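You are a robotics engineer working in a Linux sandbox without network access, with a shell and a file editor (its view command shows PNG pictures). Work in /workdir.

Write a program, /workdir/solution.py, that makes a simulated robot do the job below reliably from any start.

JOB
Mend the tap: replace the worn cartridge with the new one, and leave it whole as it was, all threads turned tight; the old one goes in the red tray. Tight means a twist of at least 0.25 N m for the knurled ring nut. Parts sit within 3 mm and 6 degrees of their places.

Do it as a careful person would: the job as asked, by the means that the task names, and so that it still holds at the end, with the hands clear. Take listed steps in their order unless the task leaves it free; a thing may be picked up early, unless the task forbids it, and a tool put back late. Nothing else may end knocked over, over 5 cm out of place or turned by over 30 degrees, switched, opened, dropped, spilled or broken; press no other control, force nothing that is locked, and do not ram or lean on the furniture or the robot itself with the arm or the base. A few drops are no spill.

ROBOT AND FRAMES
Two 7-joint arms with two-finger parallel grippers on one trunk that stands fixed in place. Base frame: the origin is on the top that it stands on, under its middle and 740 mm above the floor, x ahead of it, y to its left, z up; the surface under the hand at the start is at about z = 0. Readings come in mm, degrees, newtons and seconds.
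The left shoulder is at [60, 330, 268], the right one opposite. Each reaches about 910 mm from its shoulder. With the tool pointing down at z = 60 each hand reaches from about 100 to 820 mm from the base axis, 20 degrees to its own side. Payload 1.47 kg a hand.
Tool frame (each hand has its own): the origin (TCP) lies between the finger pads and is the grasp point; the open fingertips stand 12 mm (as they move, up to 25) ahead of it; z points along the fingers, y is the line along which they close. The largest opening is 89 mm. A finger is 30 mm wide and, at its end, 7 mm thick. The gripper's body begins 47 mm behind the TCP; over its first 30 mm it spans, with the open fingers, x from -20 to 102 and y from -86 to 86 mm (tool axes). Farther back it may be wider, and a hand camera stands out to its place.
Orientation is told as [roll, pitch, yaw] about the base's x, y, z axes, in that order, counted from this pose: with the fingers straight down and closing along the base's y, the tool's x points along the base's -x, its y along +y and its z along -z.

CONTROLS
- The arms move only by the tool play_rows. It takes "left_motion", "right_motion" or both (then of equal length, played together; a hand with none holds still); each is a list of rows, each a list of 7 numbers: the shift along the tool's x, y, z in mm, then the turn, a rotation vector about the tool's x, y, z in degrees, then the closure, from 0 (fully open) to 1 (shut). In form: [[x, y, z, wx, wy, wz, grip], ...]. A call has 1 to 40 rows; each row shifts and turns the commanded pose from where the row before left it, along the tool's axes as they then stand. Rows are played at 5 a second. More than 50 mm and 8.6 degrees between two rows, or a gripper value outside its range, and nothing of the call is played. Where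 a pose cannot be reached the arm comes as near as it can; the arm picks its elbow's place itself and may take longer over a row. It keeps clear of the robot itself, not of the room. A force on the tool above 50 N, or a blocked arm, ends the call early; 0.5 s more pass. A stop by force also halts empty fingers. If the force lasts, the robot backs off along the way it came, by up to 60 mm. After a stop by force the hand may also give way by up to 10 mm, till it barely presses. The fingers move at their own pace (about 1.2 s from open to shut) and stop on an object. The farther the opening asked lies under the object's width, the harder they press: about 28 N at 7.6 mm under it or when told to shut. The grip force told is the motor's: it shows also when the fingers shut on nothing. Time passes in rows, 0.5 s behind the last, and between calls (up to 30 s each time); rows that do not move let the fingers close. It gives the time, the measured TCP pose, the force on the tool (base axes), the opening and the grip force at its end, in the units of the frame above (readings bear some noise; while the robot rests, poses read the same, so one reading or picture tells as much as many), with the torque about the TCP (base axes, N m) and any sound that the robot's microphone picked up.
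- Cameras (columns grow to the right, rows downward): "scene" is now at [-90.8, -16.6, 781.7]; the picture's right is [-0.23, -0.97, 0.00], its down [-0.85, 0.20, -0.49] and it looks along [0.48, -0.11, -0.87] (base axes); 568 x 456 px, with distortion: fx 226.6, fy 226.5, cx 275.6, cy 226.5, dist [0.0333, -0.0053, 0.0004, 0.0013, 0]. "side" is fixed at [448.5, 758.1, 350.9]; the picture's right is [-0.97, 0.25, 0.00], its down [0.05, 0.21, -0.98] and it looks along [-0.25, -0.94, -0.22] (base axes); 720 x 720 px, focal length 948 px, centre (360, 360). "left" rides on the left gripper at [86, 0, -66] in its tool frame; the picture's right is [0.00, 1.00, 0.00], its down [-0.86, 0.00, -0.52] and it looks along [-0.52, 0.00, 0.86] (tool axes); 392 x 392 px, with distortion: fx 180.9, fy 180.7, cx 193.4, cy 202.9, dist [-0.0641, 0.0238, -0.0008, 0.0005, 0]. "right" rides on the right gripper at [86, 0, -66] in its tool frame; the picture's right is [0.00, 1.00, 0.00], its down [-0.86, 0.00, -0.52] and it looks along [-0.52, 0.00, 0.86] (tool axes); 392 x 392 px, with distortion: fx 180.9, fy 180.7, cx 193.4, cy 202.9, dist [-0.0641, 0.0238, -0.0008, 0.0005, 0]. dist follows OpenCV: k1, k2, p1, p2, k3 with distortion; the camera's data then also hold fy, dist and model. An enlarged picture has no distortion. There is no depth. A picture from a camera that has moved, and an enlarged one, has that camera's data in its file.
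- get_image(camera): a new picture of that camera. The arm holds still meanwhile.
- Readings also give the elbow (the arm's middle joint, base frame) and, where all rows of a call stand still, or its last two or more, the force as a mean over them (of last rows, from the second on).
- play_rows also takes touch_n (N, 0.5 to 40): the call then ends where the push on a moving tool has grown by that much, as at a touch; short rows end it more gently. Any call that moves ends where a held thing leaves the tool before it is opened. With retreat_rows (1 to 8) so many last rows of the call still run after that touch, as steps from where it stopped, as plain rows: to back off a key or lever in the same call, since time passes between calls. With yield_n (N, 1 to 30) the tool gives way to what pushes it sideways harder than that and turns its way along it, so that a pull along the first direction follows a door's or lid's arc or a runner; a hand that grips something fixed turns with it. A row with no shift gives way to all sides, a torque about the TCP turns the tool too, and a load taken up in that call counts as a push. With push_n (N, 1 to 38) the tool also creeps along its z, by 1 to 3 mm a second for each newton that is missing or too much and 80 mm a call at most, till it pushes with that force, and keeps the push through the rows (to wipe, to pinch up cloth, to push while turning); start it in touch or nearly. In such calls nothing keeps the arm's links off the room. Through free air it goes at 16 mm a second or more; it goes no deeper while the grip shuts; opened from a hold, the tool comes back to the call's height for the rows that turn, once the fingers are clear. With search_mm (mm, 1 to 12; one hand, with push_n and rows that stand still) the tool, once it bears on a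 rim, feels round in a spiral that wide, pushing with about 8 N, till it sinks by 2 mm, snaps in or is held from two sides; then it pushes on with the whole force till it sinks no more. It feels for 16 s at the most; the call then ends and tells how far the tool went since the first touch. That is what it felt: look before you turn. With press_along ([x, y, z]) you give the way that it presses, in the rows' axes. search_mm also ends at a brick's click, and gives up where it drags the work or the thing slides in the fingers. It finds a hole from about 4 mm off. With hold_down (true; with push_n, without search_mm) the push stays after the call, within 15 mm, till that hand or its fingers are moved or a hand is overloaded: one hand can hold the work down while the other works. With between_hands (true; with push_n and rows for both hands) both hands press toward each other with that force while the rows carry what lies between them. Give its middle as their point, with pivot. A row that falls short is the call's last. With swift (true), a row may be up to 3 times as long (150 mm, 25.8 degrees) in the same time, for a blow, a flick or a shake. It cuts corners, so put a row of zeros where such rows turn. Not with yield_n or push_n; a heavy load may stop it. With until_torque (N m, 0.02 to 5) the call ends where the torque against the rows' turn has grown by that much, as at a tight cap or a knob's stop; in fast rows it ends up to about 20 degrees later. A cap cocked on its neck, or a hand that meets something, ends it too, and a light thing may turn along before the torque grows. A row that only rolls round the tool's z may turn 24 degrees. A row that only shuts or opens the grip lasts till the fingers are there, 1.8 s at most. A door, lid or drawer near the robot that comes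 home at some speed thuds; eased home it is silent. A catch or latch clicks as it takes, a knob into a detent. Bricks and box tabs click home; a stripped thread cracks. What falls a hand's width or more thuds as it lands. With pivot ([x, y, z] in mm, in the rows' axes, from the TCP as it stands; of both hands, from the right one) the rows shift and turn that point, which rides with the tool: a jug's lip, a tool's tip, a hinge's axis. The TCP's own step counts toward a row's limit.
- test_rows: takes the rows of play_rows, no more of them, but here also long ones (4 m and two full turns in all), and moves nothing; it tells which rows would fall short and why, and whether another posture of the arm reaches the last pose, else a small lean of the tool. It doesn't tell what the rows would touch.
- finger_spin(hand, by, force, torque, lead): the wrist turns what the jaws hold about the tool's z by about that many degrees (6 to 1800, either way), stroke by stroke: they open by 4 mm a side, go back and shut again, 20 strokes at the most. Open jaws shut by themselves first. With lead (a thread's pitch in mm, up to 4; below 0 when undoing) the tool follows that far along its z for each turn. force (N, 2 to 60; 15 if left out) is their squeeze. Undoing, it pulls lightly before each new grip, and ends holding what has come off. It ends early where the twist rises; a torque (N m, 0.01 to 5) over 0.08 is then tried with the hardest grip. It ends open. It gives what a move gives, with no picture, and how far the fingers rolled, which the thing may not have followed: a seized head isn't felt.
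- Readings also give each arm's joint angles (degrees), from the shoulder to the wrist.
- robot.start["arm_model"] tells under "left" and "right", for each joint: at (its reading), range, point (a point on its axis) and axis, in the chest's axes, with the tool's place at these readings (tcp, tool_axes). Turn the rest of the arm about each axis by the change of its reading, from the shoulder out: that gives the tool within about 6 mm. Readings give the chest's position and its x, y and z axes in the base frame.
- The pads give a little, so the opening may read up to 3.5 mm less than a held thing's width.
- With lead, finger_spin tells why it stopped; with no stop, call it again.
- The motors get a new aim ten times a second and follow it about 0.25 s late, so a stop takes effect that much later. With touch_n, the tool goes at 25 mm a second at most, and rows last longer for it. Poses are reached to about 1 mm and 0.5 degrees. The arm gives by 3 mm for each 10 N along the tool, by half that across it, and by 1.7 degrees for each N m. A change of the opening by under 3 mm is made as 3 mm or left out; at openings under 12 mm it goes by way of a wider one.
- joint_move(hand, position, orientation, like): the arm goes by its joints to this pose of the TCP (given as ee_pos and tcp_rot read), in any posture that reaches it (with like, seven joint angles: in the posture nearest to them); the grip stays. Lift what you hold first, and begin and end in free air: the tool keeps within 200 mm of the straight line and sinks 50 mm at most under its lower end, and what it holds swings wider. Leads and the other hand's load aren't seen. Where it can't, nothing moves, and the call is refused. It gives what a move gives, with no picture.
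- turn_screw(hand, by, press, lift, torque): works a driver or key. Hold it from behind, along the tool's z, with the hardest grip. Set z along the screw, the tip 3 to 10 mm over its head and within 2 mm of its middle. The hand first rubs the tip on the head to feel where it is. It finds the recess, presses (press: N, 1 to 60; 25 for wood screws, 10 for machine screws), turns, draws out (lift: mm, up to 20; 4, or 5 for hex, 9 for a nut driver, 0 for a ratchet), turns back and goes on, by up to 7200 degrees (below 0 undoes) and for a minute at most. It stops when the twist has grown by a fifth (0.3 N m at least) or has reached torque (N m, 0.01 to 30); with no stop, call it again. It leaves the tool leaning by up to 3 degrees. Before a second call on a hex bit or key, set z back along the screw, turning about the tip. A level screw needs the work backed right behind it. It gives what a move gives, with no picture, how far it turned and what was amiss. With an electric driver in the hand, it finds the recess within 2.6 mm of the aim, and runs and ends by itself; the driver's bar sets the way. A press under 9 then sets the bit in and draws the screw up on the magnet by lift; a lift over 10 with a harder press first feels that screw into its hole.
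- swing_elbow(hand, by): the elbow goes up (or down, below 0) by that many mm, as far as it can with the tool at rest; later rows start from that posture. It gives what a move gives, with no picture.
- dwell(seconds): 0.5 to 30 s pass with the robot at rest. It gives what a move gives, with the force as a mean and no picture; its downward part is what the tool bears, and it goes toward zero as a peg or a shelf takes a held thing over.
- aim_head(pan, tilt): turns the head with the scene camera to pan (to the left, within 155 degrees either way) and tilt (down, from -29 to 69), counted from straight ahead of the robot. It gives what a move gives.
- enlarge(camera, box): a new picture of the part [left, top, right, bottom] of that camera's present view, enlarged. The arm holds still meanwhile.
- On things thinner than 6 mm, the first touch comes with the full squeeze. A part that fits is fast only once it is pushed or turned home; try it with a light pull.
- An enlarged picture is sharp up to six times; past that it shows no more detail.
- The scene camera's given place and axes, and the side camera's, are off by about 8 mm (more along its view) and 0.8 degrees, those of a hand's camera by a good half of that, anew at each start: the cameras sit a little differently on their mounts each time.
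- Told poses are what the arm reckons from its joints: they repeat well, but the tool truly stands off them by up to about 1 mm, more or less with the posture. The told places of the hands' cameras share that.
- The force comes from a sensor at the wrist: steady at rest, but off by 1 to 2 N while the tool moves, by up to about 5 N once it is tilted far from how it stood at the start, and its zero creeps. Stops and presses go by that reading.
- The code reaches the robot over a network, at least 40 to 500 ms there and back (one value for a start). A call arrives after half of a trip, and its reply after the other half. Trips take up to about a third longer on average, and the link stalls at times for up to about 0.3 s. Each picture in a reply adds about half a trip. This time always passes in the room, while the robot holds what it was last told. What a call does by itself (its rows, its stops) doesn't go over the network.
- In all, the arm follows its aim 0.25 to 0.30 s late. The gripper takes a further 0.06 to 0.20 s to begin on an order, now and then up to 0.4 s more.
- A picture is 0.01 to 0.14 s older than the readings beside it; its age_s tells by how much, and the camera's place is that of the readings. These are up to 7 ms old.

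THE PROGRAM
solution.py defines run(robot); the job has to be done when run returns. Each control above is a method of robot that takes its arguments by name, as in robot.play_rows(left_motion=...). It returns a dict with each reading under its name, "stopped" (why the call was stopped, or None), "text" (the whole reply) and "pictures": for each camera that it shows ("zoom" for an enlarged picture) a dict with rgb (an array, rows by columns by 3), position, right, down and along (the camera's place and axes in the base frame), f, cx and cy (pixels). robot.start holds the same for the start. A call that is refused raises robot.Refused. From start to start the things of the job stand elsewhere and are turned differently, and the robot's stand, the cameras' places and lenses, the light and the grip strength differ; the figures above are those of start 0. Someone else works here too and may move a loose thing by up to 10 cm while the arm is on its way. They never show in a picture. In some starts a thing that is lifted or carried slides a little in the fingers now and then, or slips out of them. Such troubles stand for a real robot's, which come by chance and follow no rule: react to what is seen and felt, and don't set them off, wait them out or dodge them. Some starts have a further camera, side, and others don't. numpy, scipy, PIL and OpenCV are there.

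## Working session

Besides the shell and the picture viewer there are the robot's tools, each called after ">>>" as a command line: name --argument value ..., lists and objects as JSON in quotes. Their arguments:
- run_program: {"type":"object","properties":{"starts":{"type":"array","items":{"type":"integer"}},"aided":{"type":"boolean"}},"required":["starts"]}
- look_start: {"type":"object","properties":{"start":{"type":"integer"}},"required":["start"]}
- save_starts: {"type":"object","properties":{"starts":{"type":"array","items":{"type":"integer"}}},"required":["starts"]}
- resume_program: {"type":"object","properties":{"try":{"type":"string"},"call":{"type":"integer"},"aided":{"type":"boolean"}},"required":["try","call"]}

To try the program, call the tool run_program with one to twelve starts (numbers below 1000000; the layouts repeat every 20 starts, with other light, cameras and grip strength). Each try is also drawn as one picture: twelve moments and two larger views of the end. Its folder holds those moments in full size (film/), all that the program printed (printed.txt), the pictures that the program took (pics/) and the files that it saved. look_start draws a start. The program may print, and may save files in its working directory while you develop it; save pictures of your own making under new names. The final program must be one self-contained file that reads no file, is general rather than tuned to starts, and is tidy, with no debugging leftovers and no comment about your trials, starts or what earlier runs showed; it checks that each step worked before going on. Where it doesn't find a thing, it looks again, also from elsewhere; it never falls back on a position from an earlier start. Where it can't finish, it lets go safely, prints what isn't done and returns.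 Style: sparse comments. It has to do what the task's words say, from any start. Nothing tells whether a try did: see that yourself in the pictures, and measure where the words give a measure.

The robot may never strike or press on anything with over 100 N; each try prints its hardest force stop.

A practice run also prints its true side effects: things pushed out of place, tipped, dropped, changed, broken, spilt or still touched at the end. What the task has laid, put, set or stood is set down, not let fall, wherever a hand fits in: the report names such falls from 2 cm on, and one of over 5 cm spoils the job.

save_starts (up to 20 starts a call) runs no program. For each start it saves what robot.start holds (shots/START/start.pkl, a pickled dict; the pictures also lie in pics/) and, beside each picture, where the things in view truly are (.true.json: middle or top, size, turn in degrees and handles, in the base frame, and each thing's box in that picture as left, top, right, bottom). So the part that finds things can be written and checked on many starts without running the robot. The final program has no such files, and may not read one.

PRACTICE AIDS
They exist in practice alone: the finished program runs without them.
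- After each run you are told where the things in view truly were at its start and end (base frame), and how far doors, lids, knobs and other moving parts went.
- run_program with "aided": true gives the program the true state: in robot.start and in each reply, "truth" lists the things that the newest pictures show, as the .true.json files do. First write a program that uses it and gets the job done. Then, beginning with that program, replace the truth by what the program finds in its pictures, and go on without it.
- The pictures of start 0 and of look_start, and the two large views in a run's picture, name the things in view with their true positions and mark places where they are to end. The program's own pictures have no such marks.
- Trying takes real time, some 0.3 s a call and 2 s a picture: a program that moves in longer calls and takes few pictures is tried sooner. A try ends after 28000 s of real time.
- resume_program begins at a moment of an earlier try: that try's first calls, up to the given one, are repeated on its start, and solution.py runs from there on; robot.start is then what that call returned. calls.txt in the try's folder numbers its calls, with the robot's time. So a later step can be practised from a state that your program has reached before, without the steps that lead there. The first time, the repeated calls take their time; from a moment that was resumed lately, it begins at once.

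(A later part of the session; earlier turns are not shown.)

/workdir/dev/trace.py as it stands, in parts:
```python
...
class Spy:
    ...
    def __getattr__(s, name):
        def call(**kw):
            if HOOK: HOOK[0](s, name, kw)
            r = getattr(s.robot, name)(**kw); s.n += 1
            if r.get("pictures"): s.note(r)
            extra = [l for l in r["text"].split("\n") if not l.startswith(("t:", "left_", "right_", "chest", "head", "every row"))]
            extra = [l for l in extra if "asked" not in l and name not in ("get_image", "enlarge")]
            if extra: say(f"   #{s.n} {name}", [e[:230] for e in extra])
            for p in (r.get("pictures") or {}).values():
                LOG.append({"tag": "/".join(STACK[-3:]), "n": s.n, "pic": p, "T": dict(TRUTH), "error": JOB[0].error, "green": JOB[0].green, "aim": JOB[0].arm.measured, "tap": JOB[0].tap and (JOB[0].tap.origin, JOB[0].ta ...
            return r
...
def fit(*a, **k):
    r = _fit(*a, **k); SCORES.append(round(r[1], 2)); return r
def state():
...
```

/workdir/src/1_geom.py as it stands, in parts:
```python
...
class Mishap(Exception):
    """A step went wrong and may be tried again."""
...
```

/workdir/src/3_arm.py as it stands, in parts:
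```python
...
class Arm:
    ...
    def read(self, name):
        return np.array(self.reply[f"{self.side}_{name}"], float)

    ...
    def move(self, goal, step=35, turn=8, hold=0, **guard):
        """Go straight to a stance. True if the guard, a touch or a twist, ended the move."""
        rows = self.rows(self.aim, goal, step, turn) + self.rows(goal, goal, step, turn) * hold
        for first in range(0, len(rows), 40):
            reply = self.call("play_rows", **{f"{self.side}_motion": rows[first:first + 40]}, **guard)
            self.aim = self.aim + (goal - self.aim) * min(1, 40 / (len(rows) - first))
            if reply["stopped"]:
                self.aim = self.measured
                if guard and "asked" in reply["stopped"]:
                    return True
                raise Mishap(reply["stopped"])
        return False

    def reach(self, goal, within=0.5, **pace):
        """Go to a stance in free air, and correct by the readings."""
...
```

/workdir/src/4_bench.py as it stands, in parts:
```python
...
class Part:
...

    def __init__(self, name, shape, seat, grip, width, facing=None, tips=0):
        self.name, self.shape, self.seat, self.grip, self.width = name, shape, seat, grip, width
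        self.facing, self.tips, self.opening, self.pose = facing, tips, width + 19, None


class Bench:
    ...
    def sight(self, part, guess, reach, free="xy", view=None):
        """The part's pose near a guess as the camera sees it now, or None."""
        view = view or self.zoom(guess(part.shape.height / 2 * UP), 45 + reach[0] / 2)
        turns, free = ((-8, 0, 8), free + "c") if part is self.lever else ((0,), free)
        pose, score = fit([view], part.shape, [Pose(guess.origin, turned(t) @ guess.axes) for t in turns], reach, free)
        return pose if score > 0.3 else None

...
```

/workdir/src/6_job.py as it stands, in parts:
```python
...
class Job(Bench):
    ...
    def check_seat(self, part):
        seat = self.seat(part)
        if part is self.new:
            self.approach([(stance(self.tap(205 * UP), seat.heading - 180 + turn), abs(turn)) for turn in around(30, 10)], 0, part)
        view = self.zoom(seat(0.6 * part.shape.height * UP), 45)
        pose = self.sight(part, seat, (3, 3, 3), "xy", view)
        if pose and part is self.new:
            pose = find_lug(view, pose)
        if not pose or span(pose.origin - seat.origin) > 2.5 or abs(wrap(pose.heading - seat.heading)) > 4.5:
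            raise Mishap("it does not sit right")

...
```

```bash
cd /workdir; cat runs/018_start11/log.txt | cut -c1-250
```

```text
   #1 play_rows ["right joints allow a turn about the tool's z of: [360.0, -40.0]"]
   #2 play_rows ["right joints allow a turn about the tool's z of: [310.0, -50.0]"]
   #3 play_rows ["left joints allow a turn about the tool's z of: [90.0, -350.0]"]
   #5 play_rows ["left joints allow a turn about the tool's z of: [130.0, -340.0]"]
   #6 swing_elbow ['left hand out of reach, approached as far as the arm can: row 1']
   #7 play_rows ["left joints allow a turn about the tool's z of: [130.0, -340.0]"]
   #10 play_rows ["left joints allow a turn about the tool's z of: [70.0, -300.0]"]
   #11 play_rows ["left joints allow a turn about the tool's z of: [70.0, -300.0]"]
   #14 play_rows ["left joints allow a turn about the tool's z of: [260.0, -90.0]"]
   #15 play_rows ["left joints allow a turn about the tool's z of: [260.0, -90.0]"]
  lay_out  views 3 tap (array([272.,  92.,   0.]), 174) [ 2. -8.] tray [ 324. -116.    0.] [-15.   7.] leaflet [444. 146.   0.] [4. 7.] new [340.   0.   0.] [-13.  -4.] 
   #17 play_rows ["right joints allow a turn about the tool's z of: [330.0, -30.0]"]
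   #19 play_rows ["left joints allow a turn about the tool's z of: [360.0, -120.0]"]
   #20 play_rows ["left joints allow a turn about the tool's z of: [360.0, -110.0]"]
    sight lever [np.float64(0.53)] [267.6 106.4 149. ] 179.3 err [-1.9  6.4  5. ] -0.7deg 
   #23 play_rows ["left joints allow a turn about the tool's z of: [360.0, -120.0]"]
   #24 play_rows ["left joints allow a turn about the tool's z of: [350.0, -110.0]"]
    sight lever [np.float64(0.52)] [267.3 106.6 146. ] 178.3 err [-2.2  6.6  2. ] -1.7deg 
   #27 play_rows ["left joints allow a turn about the tool's z of: [280.0, -180.0]"]
   #28 play_rows ["left joints allow a turn about the tool's z of: [280.0, -180.0]"]
    sight lever [np.float64(0.66)] [273.7 105.8 143.8] -179.8 err [ 4.2  5.8 -0.2] 0.2deg 
   #31 play_rows ["left joints allow a turn about the tool's z of: [200.0, -260.0]"]
   #32 swing_elbow ['left hand out of reach, approached as far as the arm can: row 1']
   #33 play_rows ["left joints allow a turn about the tool's z of: [200.0, -260.0]"]
    sight lever [np.float64(0.48)] [270.6  99.5 144. ] 178.7 err [ 1.1 -0.5 -0. ] -1.3deg 
   #36 play_rows ["left joints allow a turn about the tool's z of: [130.0, -330.0]"]
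   #37 swing_elbow ['left hand out of reach, approached as far as the arm can: row 1']
   #38 play_rows ["left joints allow a turn about the tool's z of: [130.0, -330.0]"]
    sight lever [np.float64(0.55)] [270.4 100.1 143.9] 179.4 err [ 0.9  0.1 -0.1] -0.6deg 
   #41 play_rows ["left joints allow a turn about the tool's z of: [140.0, -330.0]"]
   #42 play_rows ["left joints allow a turn about the tool's z of: [140.0, -330.0]"]
    sight lever [np.float64(0.52)] [270.5 100.2 144.4] 179.3 err [1.  0.2 0.4] -0.7deg 
   #45 play_rows ["left joints allow a turn about the tool's z of: [250.0, -220.0]"]
   #46 play_rows ["left joints allow a turn about the tool's z of: [250.0, -220.0]"]
    sight lever [np.float64(0.59)] [270.6  99.9 143.8] 179.7 err [ 1.1 -0.1 -0.2] -0.3deg 
  calibrate  error [ 6.  -0.   7.4 -0.2 -0.1 -0.4] tap [270.4 100.    0. ] 179.4 [ 0.4 -0. ] [23s]
  lay_out  views 3 tap (array([270.4, 100. ,   0. ]), 179) [ 0.4 -0. ] tray [ 341.3 -126.7    0. ] [ 2.3 -3.7] leaflet [440. 140.   0.] [0. 1.] new [340.   4.   0.] [-13.   0.] 
survey  #47 t=52 at [270.3 100.2 249.9 131.8   0. ] F=[0.2 0.3 0.3] w=88.8 [41s]
   #49 play_rows ["left joints allow a turn about the tool's z of: [300.0, -180.0]"]
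   #50 play_rows ["left joints allow a turn about the tool's z of: [290.0, -180.0]"]
      approach lever [270.4 100.  167.  179.4   0. ] strain 47 room 90 q [ 22.9 -33.8  21.4 145.6  12.8  67.   35.2] 
   #51 play_rows ["left joints allow a turn about the tool's z of: [290.0, -180.0]"]
   #52 play_rows ["left joints allow a turn about the tool's z of: [270.0, -170.0]"]
   #53 play_rows ["left joints allow a turn about the tool's z of: [270.0, -170.0]"]
   #54 play_rows ["left joints allow a turn about the tool's z of: [270.0, -170.0]"]
    grasp lever #54 t=63 at [270.2  99.7 167.2 179.4  -0.1] F=[-0.2  0.2  0.4] w=41.6 
   #55 play_rows ["left joints allow a turn about the tool's z of: [270.0, -170.0]"]
   #56 play_rows ["left joints allow a turn about the tool's z of: [280.0, -170.0]"]
   #57 play_rows ["left joints allow a turn about the tool's z of: [280.0, -170.0]"]
   #58 play_rows ["left joints allow a turn about the tool's z of: [280.0, -170.0]", 'heard: pop']
    bear  to 175.2 dF [-2.4  2.  -1.3] #58 t=69 at [270.9  99.4 174.7 179.4  -0.2] F=[-2.6  2.1 -1.2] w=41.6 
   #59 play_rows ["left joints allow a turn about the tool's z of: [280.0, -170.0]"]
      sight lever [np.float64(0.76)] [270.8  99.2 174.1] -179.4 err [0.3 0.2 0.1] 0.6deg 
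      sight lever [np.float64(0.76)] [270.6  99.3 173.9] -179.4 err [ 0.1  0.3 -0.1] 0.6deg 
    inspect lever hold [  0.1  -0.1 -23.2] 1.2 err [ 0.1  0.3 -0.1] 0.6deg 
   #62 play_rows ["left joints allow a turn about the tool's z of: [170.0, -220.0]"]
   #63 play_rows ["left joints allow a turn about the tool's z of: [170.0, -170.0]"]
    approach lever [190.3 -60.1  23.2 108.5   0. ] strain 0 room 47 q [ 38.8  -1.1  32.8 138.8   0.8  42.1  -0.4] 
      sight lever [np.float64(0.68)] [190.2 -59.3  89.8] 109.6 err [ 0.3  0.4 -0.2] 0.6deg 
      sight lever [np.float64(0.68)] [190.2 -59.2  89.7] 109.6 err [ 0.3  0.5 -0.3] 0.6deg 
    inspect lever hold [  0.5  -0.4 -23.2] 1.0 err [ 0.3  0.5 -0.3] 0.6deg 
   #66 play_rows ["left joints allow a turn about the tool's z of: [220.0, -170.0]"]
   #67 play_rows ["left joints allow a turn about the tool's z of: [220.0, -180.0]"]
   #68 play_rows ["left joints allow a turn about the tool's z of: [220.0, -180.0]"]
    release lever #68 t=84 at [190.1 -60.9  24.2 108.6   0. ] F=[-0.1  0.2  0.3] w=60.5 
   #69 play_rows ["left joints allow a turn about the tool's z of: [180.0, -170.0]"]
    sight lever [np.float64(0.56)] [190.8 -62.    0. ] 108.6 err [ 0.9 -0.4  0. ] -0.4deg 
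transfer lever #70 t=85 at [189.3 -61.1  84.9 108.6   0.1] F=[0.1 0.3 0.2] w=60.5 [35s]
   #72 play_rows ["left joints allow a turn about the tool's z of: [170.0, -220.0]"]
   #73 play_rows ["left joints allow a turn about the tool's z of: [240.0, -220.0]"]
   #74 play_rows ["left joints allow a turn about the tool's z of: [240.0, -220.0]"]
      approach dome [270.4 100.  131.  134.4   0. ] strain 2 room 94 q [ 29.  -30.6  17.3 150.3  10.1  59.6  -6.9] 
   #75 play_rows ["left joints allow a turn about the tool's z of: [240.0, -220.0]"]
   #76 play_rows ["left joints allow a turn about the tool's z of: [240.0, -220.0]"]
   #77 play_rows ["left joints allow a turn about the tool's z of: [240.0, -220.0]"]
   #78 play_rows ["left joints allow a turn about the tool's z of: [220.0, -220.0]"]
   #79 play_rows ["left joints allow a turn about the tool's z of: [220.0, -220.0]"]
   #80 play_rows ["left joints allow a turn about the tool's z of: [220.0, -220.0]"]
    grasp dome #80 t=100 at [270.  100.1 131.1 134.6   0. ] F=[-0.1  0.3  0.6] w=52.4 
   #81 play_rows ["left joints allow a turn about the tool's z of: [220.0, -220.0]"]
   #82 play_rows ["left joints allow a turn about the tool's z of: [230.0, -220.0]"]
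   #83 play_rows ["left joints allow a turn about the tool's z of: [230.0, -220.0]"]
   #84 play_rows ["left joints allow a turn about the tool's z of: [230.0, -220.0]", 'heard: pop']
    bear  to 139.1 dF [ 0.1  0.  -0.2] #84 t=105 at [271.2  99.1 138.7 134.6   0. ] F=[0.  0.1 0. ] w=52.4 
   #85 play_rows ["left joints allow a turn about the tool's z of: [240.0, -220.0]"]
      sight dome [np.float64(0.64)] [271.6  98.2 175. ] 179.4 err [ 0.6 -0.8  1. ] 
      sight dome [np.float64(0.61)] [271.3  98.7 174.4] 179.4 err [ 0.3 -0.3  0.4] 
    inspect dome hold [ -0.7   0.2 -26.1] 44.8 err [ 0.3 -0.3  0.4] 
   #88 play_rows ["left joints allow a turn about the tool's z of: [190.0, -180.0]"]
   #89 play_rows ["left joints allow a turn about the tool's z of: [200.0, -180.0]"]
    approach dome [ 470.1 -199.3   26.1  127.8    0. ] strain -0 room 51 q [ 40.   48.   19.9  67.5 -16.   66.8   7.7] 
      sight dome [np.float64(0.66)] [ 471.  -200.    90.3] 172.6 err [ 1.  -1.   1.3] 
      sight dome [np.float64(0.59)] [ 470.4 -199.2   89.4] 172.6 err [ 0.4 -0.2  0.4] 
    inspect dome hold [ -0.1   0.  -26.1] 44.8 err [ 0.4 -0.2  0.4] 
   #92 play_rows ["left joints allow a turn about the tool's z of: [200.0, -190.0]"]
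   #93 play_rows ["left joints allow a turn about the tool's z of: [200.0, -190.0]"]
   #94 play_rows ["left joints allow a turn about the tool's z of: [200.0, -190.0]"]
    release dome #94 t=124 at [ 470.8 -199.9   26.2  127.7    0.1] F=[-0.2  0.3  0.3] w=70.5 
   #95 play_rows ["left joints allow a turn about the tool's z of: [200.0, -190.0]"]
    sight dome [np.float64(0.58)] [ 471.4 -200.     0. ] 172.5 err [ 0.4 -0.   0. ] 
transfer dome #96 t=125 at [ 470.6 -198.8   85.3  127.7    0. ] F=[-0.1  0.7 -0.3] w=70.5 [35s]
   #98 play_rows ["left joints allow a turn about the tool's z of: [190.0, -180.0]"]
   #99 play_rows ["left joints allow a turn about the tool's z of: [240.0, -220.0]"]
   #100 play_rows ["left joints allow a turn about the tool's z of: [240.0, -220.0]"]
      approach ring nut [270.4 100.  132.  134.4   0. ] strain 2 room 93 q [ 28.9 -30.9  17.4 150.2  10.2  59.8  -6.6] 
   #101 play_rows ["left joints allow a turn about the tool's z of: [240.0, -220.0]"]
   #102 play_rows ["left joints allow a turn about the tool's z of: [240.0, -220.0]"]
   #103 play_rows ["left joints allow a turn about the tool's z of: [240.0, -220.0]"]
   #104 play_rows ["left joints allow a turn about the tool's z of: [220.0, -220.0]"]
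   #105 play_rows ["left joints allow a turn about the tool's z of: [220.0, -220.0]"]
   #106 play_rows ["left joints allow a turn about the tool's z of: [220.0, -220.0]"]
   #107 play_rows ["left joints allow a turn about the tool's z of: [220.0, -220.0]"]
    grasp ring nut #107 t=142 at [270.5  99.5 131.8 134.5   0. ] F=[-3.5  0.1  1.3] w=45.1 
   #108 play_rows ["left joints allow a turn about the tool's z of: [220.0, -220.0]"]
   #109 play_rows ["left joints allow a turn about the tool's z of: [140.0, -300.0]"]
   #110 play_rows ["left joints allow a turn about the tool's z of: [140.0, -300.0]"]
   #111 play_rows ["left joints allow a turn about the tool's z of: [140.0, -300.0]"]
    regrip  #111 t=148 at [270.1  99.8 131.6  52.5   0. ] F=[-0.3  0.5  0.1] w=44.8 
   #112 play_rows ["left joints allow a turn about the tool's z of: [300.0, -140.0]"]
   #113 play_rows ["left joints allow a turn about the tool's z of: [300.0, -140.0]"]
   #114 play_rows ["left joints allow a turn about the tool's z of: [300.0, -140.0]"]
   #115 play_rows ["left joints allow a turn about the tool's z of: [300.0, -140.0]"]
   #116 play_rows ["left joints allow a turn about the tool's z of: [140.0, -300.0]"]
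   #117 play_rows ["left joints allow a turn about the tool's z of: [140.0, -300.0]"]
   #118 play_rows ["left joints allow a turn about the tool's z of: [140.0, -300.0]"]
    regrip  #118 t=162 at [270.5 100.  132.5  52.7  -0.2] F=[-2.   2.1  1.9] w=45.1 
   #119 play_rows ["left joints allow a turn about the tool's z of: [300.0, -140.0]"]
   #120 play_rows ["left joints allow a turn about the tool's z of: [300.0, -140.0]"]
   #121 play_rows ["left joints allow a turn about the tool's z of: [300.0, -140.0]"]
   #122 play_rows ["left joints allow a turn about the tool's z of: [300.0, -140.0]"]
   #123 play_rows ["left joints allow a turn about the tool's z of: [140.0, -300.0]"]
   #124 play_rows ["left joints allow a turn about the tool's z of: [140.0, -300.0]"]
   #125 play_rows ["left joints allow a turn about the tool's z of: [140.0, -300.0]"]
   #126 play_rows ["left joints allow a turn about the tool's z of: [140.0, -300.0]"]
    regrip  #126 t=178 at [270.2  99.7 133.7  52.2  -0.3] F=[-0.5  0.7  0.3] w=44.0 
   #127 play_rows ["left joints allow a turn about the tool's z of: [300.0, -140.0]"]
   #128 play_rows ["left joints allow a turn about the tool's z of: [300.0, -140.0]"]
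   #129 play_rows ["left joints allow a turn about the tool's z of: [300.0, -140.0]"]
   #130 play_rows ["left joints allow a turn about the tool's z of: [300.0, -140.0]"]
   #131 play_rows ["left joints allow a turn about the tool's z of: [140.0, -300.0]"]
   #132 play_rows ["left joints allow a turn about the tool's z of: [140.0, -300.0]"]
   #133 play_rows ["left joints allow a turn about the tool's z of: [140.0, -300.0]"]
    regrip  #133 t=192 at [270.4 100.1 133.9  52.7  -0.1] F=[-2.   1.8  3.1] w=44.8 
   #134 play_rows ["left joints allow a turn about the tool's z of: [300.0, -140.0]"]
   #135 play_rows ["left joints allow a turn about the tool's z of: [300.0, -140.0]"]
   #136 play_rows ["left joints allow a turn about the tool's z of: [300.0, -140.0]"]
   #137 play_rows ["left joints allow a turn about the tool's z of: [300.0, -140.0]"]
   #138 play_rows ["left joints allow a turn about the tool's z of: [140.0, -300.0]"]
   #139 play_rows ["left joints allow a turn about the tool's z of: [140.0, -300.0]"]
   #140 play_rows ["left joints allow a turn about the tool's z of: [140.0, -300.0]"]
   #141 play_rows ["left joints allow a turn about the tool's z of: [140.0, -300.0]"]
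    regrip  #141 t=208 at [270.   99.7 134.   52.1  -0.4] F=[-0.5  0.7  0.5] w=45.1 
   #142 play_rows ["left joints allow a turn about the tool's z of: [300.0, -140.0]"]
   #143 play_rows ["left joints allow a turn about the tool's z of: [300.0, -140.0]"]
   #144 play_rows ["left joints allow a turn about the tool's z of: [300.0, -140.0]"]
   #145 play_rows ["left joints allow a turn about the tool's z of: [300.0, -140.0]"]
   #146 play_rows ["left joints allow a turn about the tool's z of: [140.0, -300.0]"]
   #147 play_rows ["left joints allow a turn about the tool's z of: [140.0, -300.0]"]
   #148 play_rows ["left joints allow a turn about the tool's z of: [140.0, -300.0]"]
   #149 play_rows ["left joints allow a turn about the tool's z of: [140.0, -300.0]"]
    regrip  #149 t=223 at [270.2 100.  134.5  52.3   0.2] F=[ 0.  -0.1  0.3] w=44.0 
   #150 play_rows ["left joints allow a turn about the tool's z of: [300.0, -140.0]"]
   #151 play_rows ["left joints allow a turn about the tool's z of: [300.0, -140.0]"]
   #152 play_rows ["left joints allow a turn about the tool's z of: [300.0, -140.0]"]
   #153 play_rows ["left joints allow a turn about the tool's z of: [300.0, -140.0]"]
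   #154 play_rows ["left joints allow a turn about the tool's z of: [140.0, -300.0]"]
   #155 play_rows ["left joints allow a turn about the tool's z of: [140.0, -300.0]"]
   #156 play_rows ["left joints allow a turn about the tool's z of: [140.0, -300.0]"]
    regrip  #156 t=237 at [270.2 100.  135.9  52.5   0. ] F=[-0.5  0.5  0.5] w=44.8 
   #157 play_rows ["left joints allow a turn about the tool's z of: [300.0, -140.0]"]
< truncated lines 172-283 >
...99.9 149.4  13.2  -0.3] F=[-0.2  0.5  0.4] w=40.0 
   #250 play_rows ["left joints allow a turn about the tool's z of: [120.0, -340.0]"]
   #251 play_rows ["left joints allow a turn about the tool's z of: [120.0, -340.0]"]
   #252 play_rows ["left joints allow a turn about the tool's z of: [110.0, -340.0]"]
   #253 play_rows ["left joints allow a turn about the tool's z of: [110.0, -340.0]"]
   #254 play_rows ["left joints allow a turn about the tool's z of: [110.0, -340.0]"]
   #255 play_rows ["left joints allow a turn about the tool's z of: [110.0, -340.0]"]
   #256 play_rows ["left joints allow a turn about the tool's z of: [110.0, -340.0]"]
   #257 play_rows ["left joints allow a turn about the tool's z of: [110.0, -340.0]"]
   #258 play_rows ["left joints allow a turn about the tool's z of: [110.0, -340.0]"]
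   #259 play_rows ["left joints allow a turn about the tool's z of: [110.0, -340.0]"]
      bear  to 180.8 dF [-4.8  4.  26.7] #259 t=384 at [271.7  98.7 184.7  13.2  -0.5] F=[-5.1  4.2 26.9] w=0.0 
   #260 play_rows ["left joints allow a turn about the tool's z of: [110.0, -340.0]"]
   #261 play_rows ["left joints allow a turn about the tool's z of: [110.0, -340.0]"]
    press new cartridge #261 t=388 at [271.4  99.3 195.   13.2  -0.1] F=[-0.3  0.4  0.3] w=40.5 [16s]
   #262 play_rows ["left joints allow a turn about the tool's z of: [120.0, -340.0]"]
   #264 play_rows ["left joints allow a turn about the tool's z of: [110.0, -350.0]"]
   #265 play_rows ["left joints allow a turn about the tool's z of: [110.0, -350.0]"]
      approach new cartridge [270.4 100.  205.   -0.6   0. ] strain -133 room 161 q [  42.8  -30.5    4.2  149.     2.6   61.4 -135.2] 
      sight new cartridge [np.float64(0.65)] [270.5 100.2  82. ] 179.4 err [ 1.   0.2 -0. ] 0.4deg 
    check_seat new cartridge #266 t=391 at [270.1 100.5 205.2  -0.4   0. ] F=[-0.2  0.1  0.3] w=40.5 
transfer new cartridge #266 t=391 at [270.1 100.5 205.2  -0.4   0. ] F=[-0.2  0.1  0.3] w=40.5 [82s]
   #268 play_rows ["left joints allow a turn about the tool's z of: [160.0, -210.0]"]
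   #269 play_rows ["left joints allow a turn about the tool's z of: [170.0, -220.0]"]
      approach ring nut [ 310.7 -261.2   24.    83.1    0. ] strain -30 room 41 q [ 56.1  43.4  15.   80.  -11.9  58.4 -23.2] 
      sight ring nut [np.float64(0.87)] [ 310.8 -261.7    0. ] 83.1 err [-0.2 -0.7  0. ] 
   #271 play_rows ["left joints allow a turn about the tool's z of: [170.0, -220.0]"]
   #272 play_rows ["left joints allow a turn about the tool's z of: [170.0, -220.0]"]
   #273 play_rows ["left joints allow a turn about the tool's z of: [170.0, -220.0]"]
   #274 play_rows ["left joints allow a turn about the tool's z of: [170.0, -230.0]"]
   #275 play_rows ["left joints allow a turn about the tool's z of: [170.0, -230.0]"]
   #276 play_rows ["left joints allow a turn about the tool's z of: [170.0, -230.0]"]
   #277 play_rows ["left joints allow a turn about the tool's z of: [170.0, -230.0]"]
   #278 play_rows ["left joints allow a turn about the tool's z of: [170.0, -230.0]"]
    grasp ring nut #278 t=408 at [ 311.1 -262.5   24.1   83.     0. ] F=[-0.2  0.3  0.7] w=44.8 
   #279 play_rows ["left joints allow a turn about the tool's z of: [170.0, -220.0]"]
      sight ring nut [np.float64(0.8)] [ 310.6 -262.6   42.1] 83.1 err [-0.4 -1.6  1.1] 
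      sight ring nut [np.float64(0.75)] [ 310.9 -260.6   40.5] 83.1 err [-0.1  0.4 -0.5] 
    inspect ring nut hold [  1.2   0.3 -24.1] 0.1 err [-0.1  0.4 -0.5] 
   #282 play_rows ["left joints allow a turn about the tool's z of: [160.0, -210.0]"]
   #283 play_rows ["left joints allow a turn about the tool's z of: [320.0, -140.0]"]
   #284 play_rows ["left joints allow a turn about the tool's z of: [320.0, -140.0]"]
    approach ring nut [271.2 100.8 132.1 212.5   0. ] strain 80 room 131 q [ 42.3 -29.7   4.8 149.5   2.5  60.2  77.5] 
      sight ring nut [np.float64(0.81)] [272.1 100.  175.4] -147.6 err [ 1.1 -0.   1.4] 
      sight ring nut [np.float64(0.8)] [271.3  99.6 174.6] -147.6 err [ 0.3 -0.4  0.6] 
    inspect ring nut hold [  0.7   0.2 -24.1] 0.1 err [ 0.3 -0.4  0.6] 
   #286 play_rows ["left joints allow a turn about the tool's z of: [310.0, -140.0]"]
   #287 play_rows ["left joints allow a turn about the tool's z of: [320.0, -140.0]"]
   #288 play_rows ["left joints allow a turn about the tool's z of: [310.0, -140.0]"]
   #289 play_rows ["left joints allow a turn about the tool's z of: [300.0, -140.0]"]
   #290 play_rows ["left joints allow a turn about the tool's z of: [300.0, -140.0]"]
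    bear  to 136.1 dF [-1.6  1.1  5.9] #290 t=430 at [270.8 100.3 136.7 212.8   0. ] F=[-1.7  1.1  5.4] w=44.8 
   #291 play_rows ["left joints allow a turn about the tool's z of: [300.0, -140.0]"]
   #292 play_rows ["left joints allow a turn about the tool's z of: [300.0, -140.0]"]
   #293 play_rows ["left joints allow a turn about the tool's z of: [140.0, -300.0]"]
   #294 play_rows ["left joints allow a turn about the tool's z of: [140.0, -300.0]"]
   #295 play_rows ["left joints allow a turn about the tool's z of: [300.0, -140.0]"]
   #296 play_rows ["left joints allow a turn about the tool's z of: [300.0, -140.0]"]
   #297 play_rows ["left joints allow a turn about the tool's z of: [300.0, -140.0]"]
   #298 play_rows ["left joints allow a turn about the tool's z of: [300.0, -140.0]"]
    regrip  #298 t=447 at [270.3  99.7 136.8 212.6   0.5] F=[-0.1  0.1  1.1] w=44.0 
   #299 play_rows ["left joints allow a turn about the tool's z of: [300.0, -140.0]"]
   #300 play_rows ["left joints allow a turn about the tool's z of: [140.0, -300.0]"]
   #301 play_rows ["left joints allow a turn about the tool's z of: [140.0, -300.0]"]
   #302 play_rows ["left joints allow a turn about the tool's z of: [300.0, -140.0]"]
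   #303 play_rows ["left joints allow a turn about the tool's z of: [300.0, -140.0]"]
   #304 play_rows ["left joints allow a turn about the tool's z of: [300.0, -140.0]"]
   #305 play_rows ["left joints allow a turn about the tool's z of: [300.0, -140.0]"]
    regrip  #305 t=462 at [270.5 100.  134.7 212.1   0.1] F=[ 0.7 -0.9  0.5] w=44.8 
   #306 play_rows ["left joints allow a turn about the tool's z of: [300.0, -140.0]"]
   #307 play_rows ["left joints allow a turn about the tool's z of: [140.0, -300.0]"]
   #308 play_rows ["left joints allow a turn about the tool's z of: [140.0, -300.0]"]
   #309 play_rows ["left joints allow a turn about the tool's z of: [300.0, -140.0]"]
   #310 play_rows ["left joints allow a turn about the tool's z of: [300.0, -140.0]"]
   #311 play_rows ["left joints allow a turn about the tool's z of: [300.0, -140.0]"]
    regrip  #311 t=476 at [270.9 100.1 134.3 212.2  -0.1] F=[-0.3  0.4  0.9] w=44.8 
   #312 play_rows ["left joints allow a turn about the tool's z of: [300.0, -140.0]"]
   #313 play_rows ["left joints allow a turn about the tool's z of: [140.0, -300.0]"]
   #314 play_rows ["left joints allow a turn about the tool's z of: [140.0, -300.0]"]
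   #315 play_rows ["left joints allow a turn about the tool's z of: [300.0, -140.0]"]
   #316 play_rows ["left joints allow a turn about the tool's z of: [300.0, -140.0]"]
    regrip  #316 t=489 at [270.4 100.  133.9 212.4   0.1] F=[ 0.9 -0.3  0.5] w=43.5 
   #317 play_rows ["left joints allow a turn about the tool's z of: [300.0, -140.0]"]
   #318 play_rows ["left joints allow a turn about the tool's z of: [140.0, -300.0]"]
   #319 play_rows ["left joints allow a turn about the tool's z of: [140.0, -300.0]"]
   #320 play_rows ["left joints allow a turn about the tool's z of: [300.0, -140.0]"]
   #321 play_rows ["left joints allow a turn about the tool's z of: [300.0, -140.0]"]
   #322 play_rows ["left joints allow a turn about the tool's z of: [300.0, -140.0]"]
    regrip  #322 t=503 at [270.7 100.  133.2 212.1   0.1] F=[-2.1  2.4  3.9] w=44.8 
   #323 play_rows ["left joints allow a turn about the tool's z of: [300.0, -140.0]"]
   #324 play_rows ["left joints allow a turn about the tool's z of: [140.0, -300.0]"]
   #325 play_rows ["left joints allow a turn about the tool's z of: [140.0, -300.0]"]
   #326 play_rows ["left joints allow a turn about the tool's z of: [300.0, -140.0]"]
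   #327 play_rows ["left joints allow a turn about the tool's z of: [300.0, -140.0]"]
    regrip  #327 t=516 at [270.3 100.  132.7 212.3  -0.2] F=[-1.6  1.7  1.8] w=44.8 
   #328 play_rows ["left joints allow a turn about the tool's z of: [300.0, -140.0]"]
   #329 play_rows ["left joints allow a turn about the tool's z of: [190.0, -260.0]"]
   #330 play_rows ["left joints allow a turn about the tool's z of: [190.0, -260.0]"]
   #331 play_rows ["left joints allow a turn about the tool's z of: [190.0, -260.0]"]
   #332 play_rows ["left joints allow a turn about the tool's z of: [180.0, -260.0]"]
   #333 play_rows ["left joints allow a turn about the tool's z of: [180.0, -260.0]"]
   #334 play_rows ["left joints allow a turn about the tool's z of: [180.0, -260.0]"]
   #335 play_rows ["left joints allow a turn about the tool's z of: [180.0, -260.0]"]
    snug  True T 0.60 #335 t=528 at [270.2  99.5 132.2  93.9  -0.3] F=[-0.4  0.   0.6] w=44.8 
   #336 play_rows ["left joints allow a turn about the tool's z of: [180.0, -260.0]"]
    release ring nut #336 t=530 at [270.2  99.5 132.2  92.8  -0.3] F=[-0.1 -0.1  0.5] w=63.2 
   #337 play_rows ["left joints allow a turn about the tool's z of: [200.0, -260.0]"]
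      sight ring nut [np.float64(0.54)] [270.3  98.4 111. ] 179.4 err [ 0.3 -1.6  3. ] 
    check_seat ring nut #338 t=531 at [270.2 100.  204.8  92.8  -0.2] F=[-0.1  0.1  0.5] w=63.2 
transfer ring nut #338 t=531 at [270.2 100.  204.8  92.8  -0.2] F=[-0.1  0.1  0.5] w=63.2 [161s]
   #340 play_rows ["left joints allow a turn about the tool's z of: [180.0, -190.0]"]
   #341 play_rows ["left joints allow a turn about the tool's z of: [190.0, -190.0]"]
      approach dome [ 471.4 -200.    26.   127.5    0. ] strain -0 room 54 q [57.3 49.2 -8.3 68.4  7.  63.  -3.7] 
      sight dome [np.float64(0.65)] [ 471.3 -200.2    0. ] 172.5 err [ 0.3 -0.2  0. ] 
   #343 play_rows ["left joints allow a turn about the tool's z of: [190.0, -190.0]"]
   #344 play_rows ["left joints allow a turn about the tool's z of: [190.0, -190.0]"]
   #345 play_rows ["left joints allow a turn about the tool's z of: [190.0, -200.0]"]
   #346 play_rows ["left joints allow a turn about the tool's z of: [190.0, -200.0]"]
   #347 play_rows ["left joints allow a turn about the tool's z of: [190.0, -200.0]"]
   #348 play_rows ["left joints allow a turn about the tool's z of: [190.0, -200.0]"]
   #349 play_rows ["left joints allow a turn about the tool's z of: [190.0, -200.0]"]
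   #350 play_rows ["left joints allow a turn about the tool's z of: [190.0, -200.0]"]
    grasp dome #350 t=548 at [ 471.2 -200.5   26.3  127.2   -0.3] F=[-0.1  0.1  0.9] w=52.4 
   #351 play_rows ["left joints allow a turn about the tool's z of: [190.0, -200.0]"]
      sight dome [np.float64(0.68)] [ 471.6 -201.7   40.7] 172.5 err [ 0.6 -1.7  0.7] 
      sight dome [np.float64(0.63)] [ 471.1 -201.    39.8] 172.5 err [ 0.1 -1.  -0.2] 
    inspect dome hold [ -0.1   0.2 -26.3] 45.3 err [ 0.1 -1.  -0.2] 
   #354 play_rows ["left joints allow a turn about the tool's z of: [180.0, -190.0]"]
   #355 play_rows ["left joints allow a turn about the tool's z of: [240.0, -220.0]"]
   #356 play_rows ["left joints allow a turn about the tool's z of: [240.0, -220.0]"]
   #357 play_rows ["left joints allow a turn about the tool's z of: [240.0, -220.0]"]
    approach dome [270.5 100.2 131.3 135.    0. ] strain 3 room 111 q [ 59.5 -30.7 -11.  149.5  -6.3  60.7   8.2] 
      sight dome [np.float64(0.61)] [270.4  99.6 174.8] -179.5 err [ 1.4 -1.4  0.8] 
      sight dome [np.float64(0.55)] [269.8 100.3 173.9] -179.5 err [ 0.8 -0.7 -0.1] 
    inspect dome hold [  0.1  -0.1 -26.3] 45.3 err [ 0.8 -0.7 -0.1] 
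   #359 play_rows ["left joints allow a turn about the tool's z of: [240.0, -220.0]"]
   #360 play_rows ["left joints allow a turn about the tool's z of: [240.0, -220.0]"]
   #361 play_rows ["left joints allow a turn about the tool's z of: [240.0, -220.0]"]
   #362 play_rows ["left joints allow a turn about the tool's z of: [230.0, -220.0]"]
   #363 play_rows ["left joints allow a turn about the tool's z of: [230.0, -220.0]"]
   #364 play_rows ["left joints allow a turn about the tool's z of: [220.0, -220.0]"]
   #365 play_rows ["left joints allow a turn about the tool's z of: [220.0, -220.0]"]
   #366 play_rows ["left joints allow a turn about the tool's z of: [220.0, -220.0]"]
    bear  to 131.3 dF [-3.9  5.2 18.1] #366 t=575 at [270.8  98.8 132.3 134.7  -0.1] F=[-3.9  5.5 18.4] w=52.4 
   #367 play_rows ["left joints allow a turn about the tool's z of: [230.0, -220.0]"]
   #368 play_rows ["left joints allow a turn about the tool's z of: [230.0, -220.0]"]
    release dome #368 t=578 at [270.7  99.  132.4 134.7  -0.3] F=[-0.1  0.2  0.5] w=70.5 
   #369 play_rows ["left joints allow a turn about the tool's z of: [230.0, -220.0]"]
   #370 play_rows ["left joints allow a turn about the tool's z of: [230.0, -220.0]"]
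   #371 play_rows ["left joints allow a turn about the tool's z of: [230.0, -220.0]"]
   #372 play_rows ["left joints allow a turn about the tool's z of: [230.0, -220.0]"]
   #373 play_rows ["left joints allow a turn about the tool's z of: [230.0, -220.0]"]
   #374 play_rows ["left joints allow a turn about the tool's z of: [230.0, -220.0]"]
   #375 play_rows ["left joints allow a turn about the tool's z of: [230.0, -220.0]"]
   #376 play_rows ["left joints allow a turn about the tool's z of: [230.0, -220.0]"]
   #377 play_rows ["left joints allow a turn about the tool's z of: [230.0, -220.0]"]
   #378 play_rows ["left joints allow a turn about the tool's z of: [230.0, -220.0]"]
   #379 play_rows ["left joints allow a turn about the tool's z of: [230.0, -220.0]"]
   #380 play_rows ["left joints allow a turn about the tool's z of: [230.0, -220.0]"]
   #381 play_rows ["left joints allow a turn about the tool's z of: [230.0, -220.0]", 'heard: snap']
      bear  to 158.9 dF [-7.8  7.1 29.9] #381 t=597 at [270.2 100.1 163.1 134.9   0.2] F=[-8.1  7.4 30.4] w=24.8 
   #382 play_rows ["left joints allow a turn about the tool's z of: [230.0, -220.0]", 'stopped in row 3 (left hand): the held thing left the tool; the commanded pose is now the measured one']
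    press RAISED Mishap('stopped in row 3 (left hand): the held thing left the tool; the commanded pose is now the measured one') #382 t=598 at [270.  100.4 172.8 135.    0.3] F=[-0.1  0.5  0.5] w=25.9 []
!! dome: stopped in row 3 (left hand): the held thing left the tool; the commanded pose is now the measured one
  recover RAISED GiveUp('no recovery yet') #382 t=598 at [270.  100.4 172.8 135.    0.3] F=[-0.1  0.5  0.5] w=25.9 []
!! Stopped: no recovery yet. Not done: snap the dome on, snap the lever on.
   #383 play_rows ["left joints allow a turn about the tool's z of: [250.0, -220.0]"]
```

```bash
cd /workdir; sed -i 's/"chest", "head", "every row"/"chest", "head", "every row", "left j", "right j"/; s/SCORES.append(round(r\[1\], 2))/SCORES.append(round(float(r[1]), 2))/; s/if "asked" not in l and/if "asked" not in l and name != "swing_elbow" and/' dev/trace.py; grep -v "joints allow" runs/018_start11/log.txt | sed 's/np.float64//' | sed -n '52,100p' | cut -c1-220
```

```text
    inspect ring nut hold [ -0.5   0.3 -24. ] 0.0 err [-0.1 -0.8 -0.3] 
    approach ring nut [ 310.8 -259.6   24.    83.     0. ] strain -30 room 36 q [ 40.   46.5  39.6  78.5 -30.5  65.5 -13.7] 
      sight ring nut [(0.77)] [ 311.  -261.1   92.1] 83.1 err [-0.  -1.1  2.1] 
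      sight ring nut [(0.73)] [ 311.2 -259.    90.4] 83.1 err [0.2 1.  0.4] 
    inspect ring nut hold [  0.7   0.3 -24. ] 0.0 err [0.2 1.  0.4] 
    release ring nut #169 t=263 at [ 310.9 -261.5   24.2   83.1   -0.1] F=[-0.3  0.6  0.3] w=63.2 
    sight ring nut [(0.87)] [ 310.7 -261.2    0. ] 83.1 err [-0.3 -0.2  0. ] 
transfer ring nut #171 t=264 at [ 310.9 -261.3   83.2   83.1   -0.1] F=[-0.6  0.6  0. ] w=63.2 [150s]
   #175 swing_elbow ['left hand out of reach, approached as far as the arm can: row 1']
      approach worn cartridge [270.4 100.  149.  134.4   0. ] strain 2 room 99 q [ 19.8 -33.7  24.6 147.9  15.   64.  -11.9] 
    grasp worn cartridge #181 t=280 at [270.4 100.  149.1 134.2  -0.3] F=[-1.2 -0.3  0.6] w=21.3 
    bear  to 157.1 dF [ 0.1 -0.1 -6.9] #187 t=288 at [270.2 100.  158.3 134.2  -0.3] F=[-0.4  0.7 -6.6] w=21.3 
      sight worn cartridge [(0.58)] [270.9 100.  131.1] 179.4 err [0.4 0.  0.1] 
      sight worn cartridge [(0.58)] [270.9 100.  131.1] 179.4 err [0.4 0.  0.1] 
    inspect worn cartridge hold [ -0.2  -0.2 -67.1] 45.2 err [0.4 0.  0.1] 
    approach worn cartridge [ 341.3 -126.4   71.1   45.     0. ] strain -77 room 33 q [ 29.5  17.4  32.  106.  -10.6  59.5 -69.2] 
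    find_tray  moved 3 [ 1. -1.] 
      sight worn cartridge [(0.55)] [ 341.  -126.5  113.3] 90.3 err [ 0.  -0.   0.3] 
      sight worn cartridge [(0.55)] [ 341.2 -126.4  113.1] 90.3 err [0.2 0.1 0.1] 
    inspect worn cartridge hold [ -0.5   0.2 -67.1] 45.2 err [0.2 0.1 0.1] 
    release worn cartridge #198 t=304 at [ 340.6 -124.1   71.2   45.1    0. ] F=[-0.3  0.4  0.5] w=40.5 
    sight worn cartridge [(0.66)] [ 340.9 -124.4    4. ] 90.3 err [-0.1 -0.9 -0. ] 
transfer worn cartridge #200 t=306 at [ 340.4 -124.2  131.1   45.1    0.1] F=[-0.4  0.5  0.2] w=40.5 [39s]
      approach new cartridge [254.   4. 170. 180.   0.] strain 59 room 48 q [ 28.1 -15.1  30.  140.7   9.5  52.7  51.4] 
      sight new cartridge [(0.84)] [354.1   5.6   0. ] 0.0 err [0.7 0.1 0. ] 106.0deg 
    find_lug new cartridge err [0.7 0.1 0. ] -1.0deg 
      approach new cartridge [354.1   5.6  67.   88.    0. ] strain -44 room 27 q [ 29.    2.6  18.8 132.   -0.9  46.  -43.9] 
      sight new cartridge [(0.66)] [353.7   5.5   0. ] -107.0 err [0.3 0.  0. ] -1.0deg 
    grasp new cartridge #218 t=330 at [353.5   6.2  66.5  88.2   0.3] F=[-0.3  0.3  0.6] w=21.3 
      sight new cartridge [(0.61)] [353.    5.1  40.5] -107.0 err [-0.4 -0.4  0.5] -1.0deg 
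      sight new cartridge [(0.6)] [353.1   5.5  40.1] -107.0 err [-0.4  0.   0.1] -1.0deg 
    inspect new cartridge hold [  0.2  -0.3 -66.5] 166.8 err [-0.4  0.   0.1] 1.0deg 
    approach new cartridge [270.1 100.3 148.5  12.6   0. ] strain -120 room 130 q [  39.4  -30.1    7.3  149.9    4.6   60.  -123.8] 
      sight new cartridge [(0.59)] [269.7 100.6 130.4] 179.5 err [ 0.2 -0.4  0.4] 1.5deg 
      sight new cartridge [(0.59)] [270.  100.6 130.2] 179.5 err [ 0.5 -0.3  0.2] 1.5deg 
    inspect new cartridge hold [ -0.2  -0.1 -66.5] 165.8 err [ 0.5 -0.3  0.2] 0.5deg 
    bear  to 148.5 dF [0.  1.1 7.8] #247 t=367 at [270.6  99.9 148.4  13.7  -0.5] F=[-0.3  1.6  7.8] w=21.3 [26s]
    release new cartridge #249 t=370 at [270.7  99.9 149.4  13.2  -0.3] F=[-0.2  0.5  0.4] w=40.0 
      bear  to 180.8 dF [-4.8  4.  26.7] #259 t=384 at [271.7  98.7 184.7  13.2  -0.5] F=[-5.1  4.2 26.9] w=0.0 
    press new cartridge #261 t=388 at [271.4  99.3 195.   13.2  -0.1] F=[-0.3  0.4  0.3] w=40.5 [16s]
      approach new cartridge [270.4 100.  205.   -0.6   0. ] strain -133 room 161 q [  42.8  -30.5    4.2  149.     2.6   61.4 -135.2] 
      sight new cartridge [(0.65)] [270.5 100.2  82. ] 179.4 err [ 1.   0.2 -0. ] 0.4deg 
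    check_seat new cartridge #266 t=391 at [270.1 100.5 205.2  -0.4   0. ] F=[-0.2  0.1  0.3] w=40.5 
transfer new cartridge #266 t=391 at [270.1 100.5 205.2  -0.4   0. ] F=[-0.2  0.1  0.3] w=40.5 [82s]
      approach ring nut [ 310.7 -261.2   24.    83.1    0. ] strain -30 room 41 q [ 56.1  43.4  15.   80.  -11.9  58.4 -23.2] 
      sight ring nut [(0.87)] [ 310.8 -261.7    0. ] 83.1 err [-0.2 -0.7  0. ] 
    grasp ring nut #278 t=408 at [ 311.1 -262.5   24.1   83.     0. ] F=[-0.2  0.3  0.7] w=44.8 
      sight ring nut [(0.8)] [ 310.6 -262.6   42.1] 83.1 err [-0.4 -1.6  1.1] 
      sight ring nut [(0.75)] [ 310.9 -260.6   40.5] 83.1 err [-0.1  0.4 -0.5] 
```

```bash
cd /workdir; python3 - <<'EOF'
s=open('src/3_arm.py').read()
s=s.replace('''                    return True
                raise Mishap(reply["stopped"])
''','''                    return True
                if "left the tool" in reply["stopped"] and self.opening > 0:
                    return self.move(goal, step, turn, hold, **guard)
                raise Mishap(reply["stopped"])
''')
open('src/3_arm.py','w').write(s)
s=open('src/4_bench.py').read()
s=s.replace("facing=None, tips=0)","facing=None, tips=4)")
open('src/4_bench.py','w').write(s)
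s=open('src/6_job.py').read()
s=s.replace('self.sight(part, seat, (3, 3, 3), "xy", view)','self.sight(part, seat, (3, 3, 0), "xy", view)')
open('src/6_job.py','w').write(s)
EOF
./mk dev/trace.py
```

```text
(no output)
```

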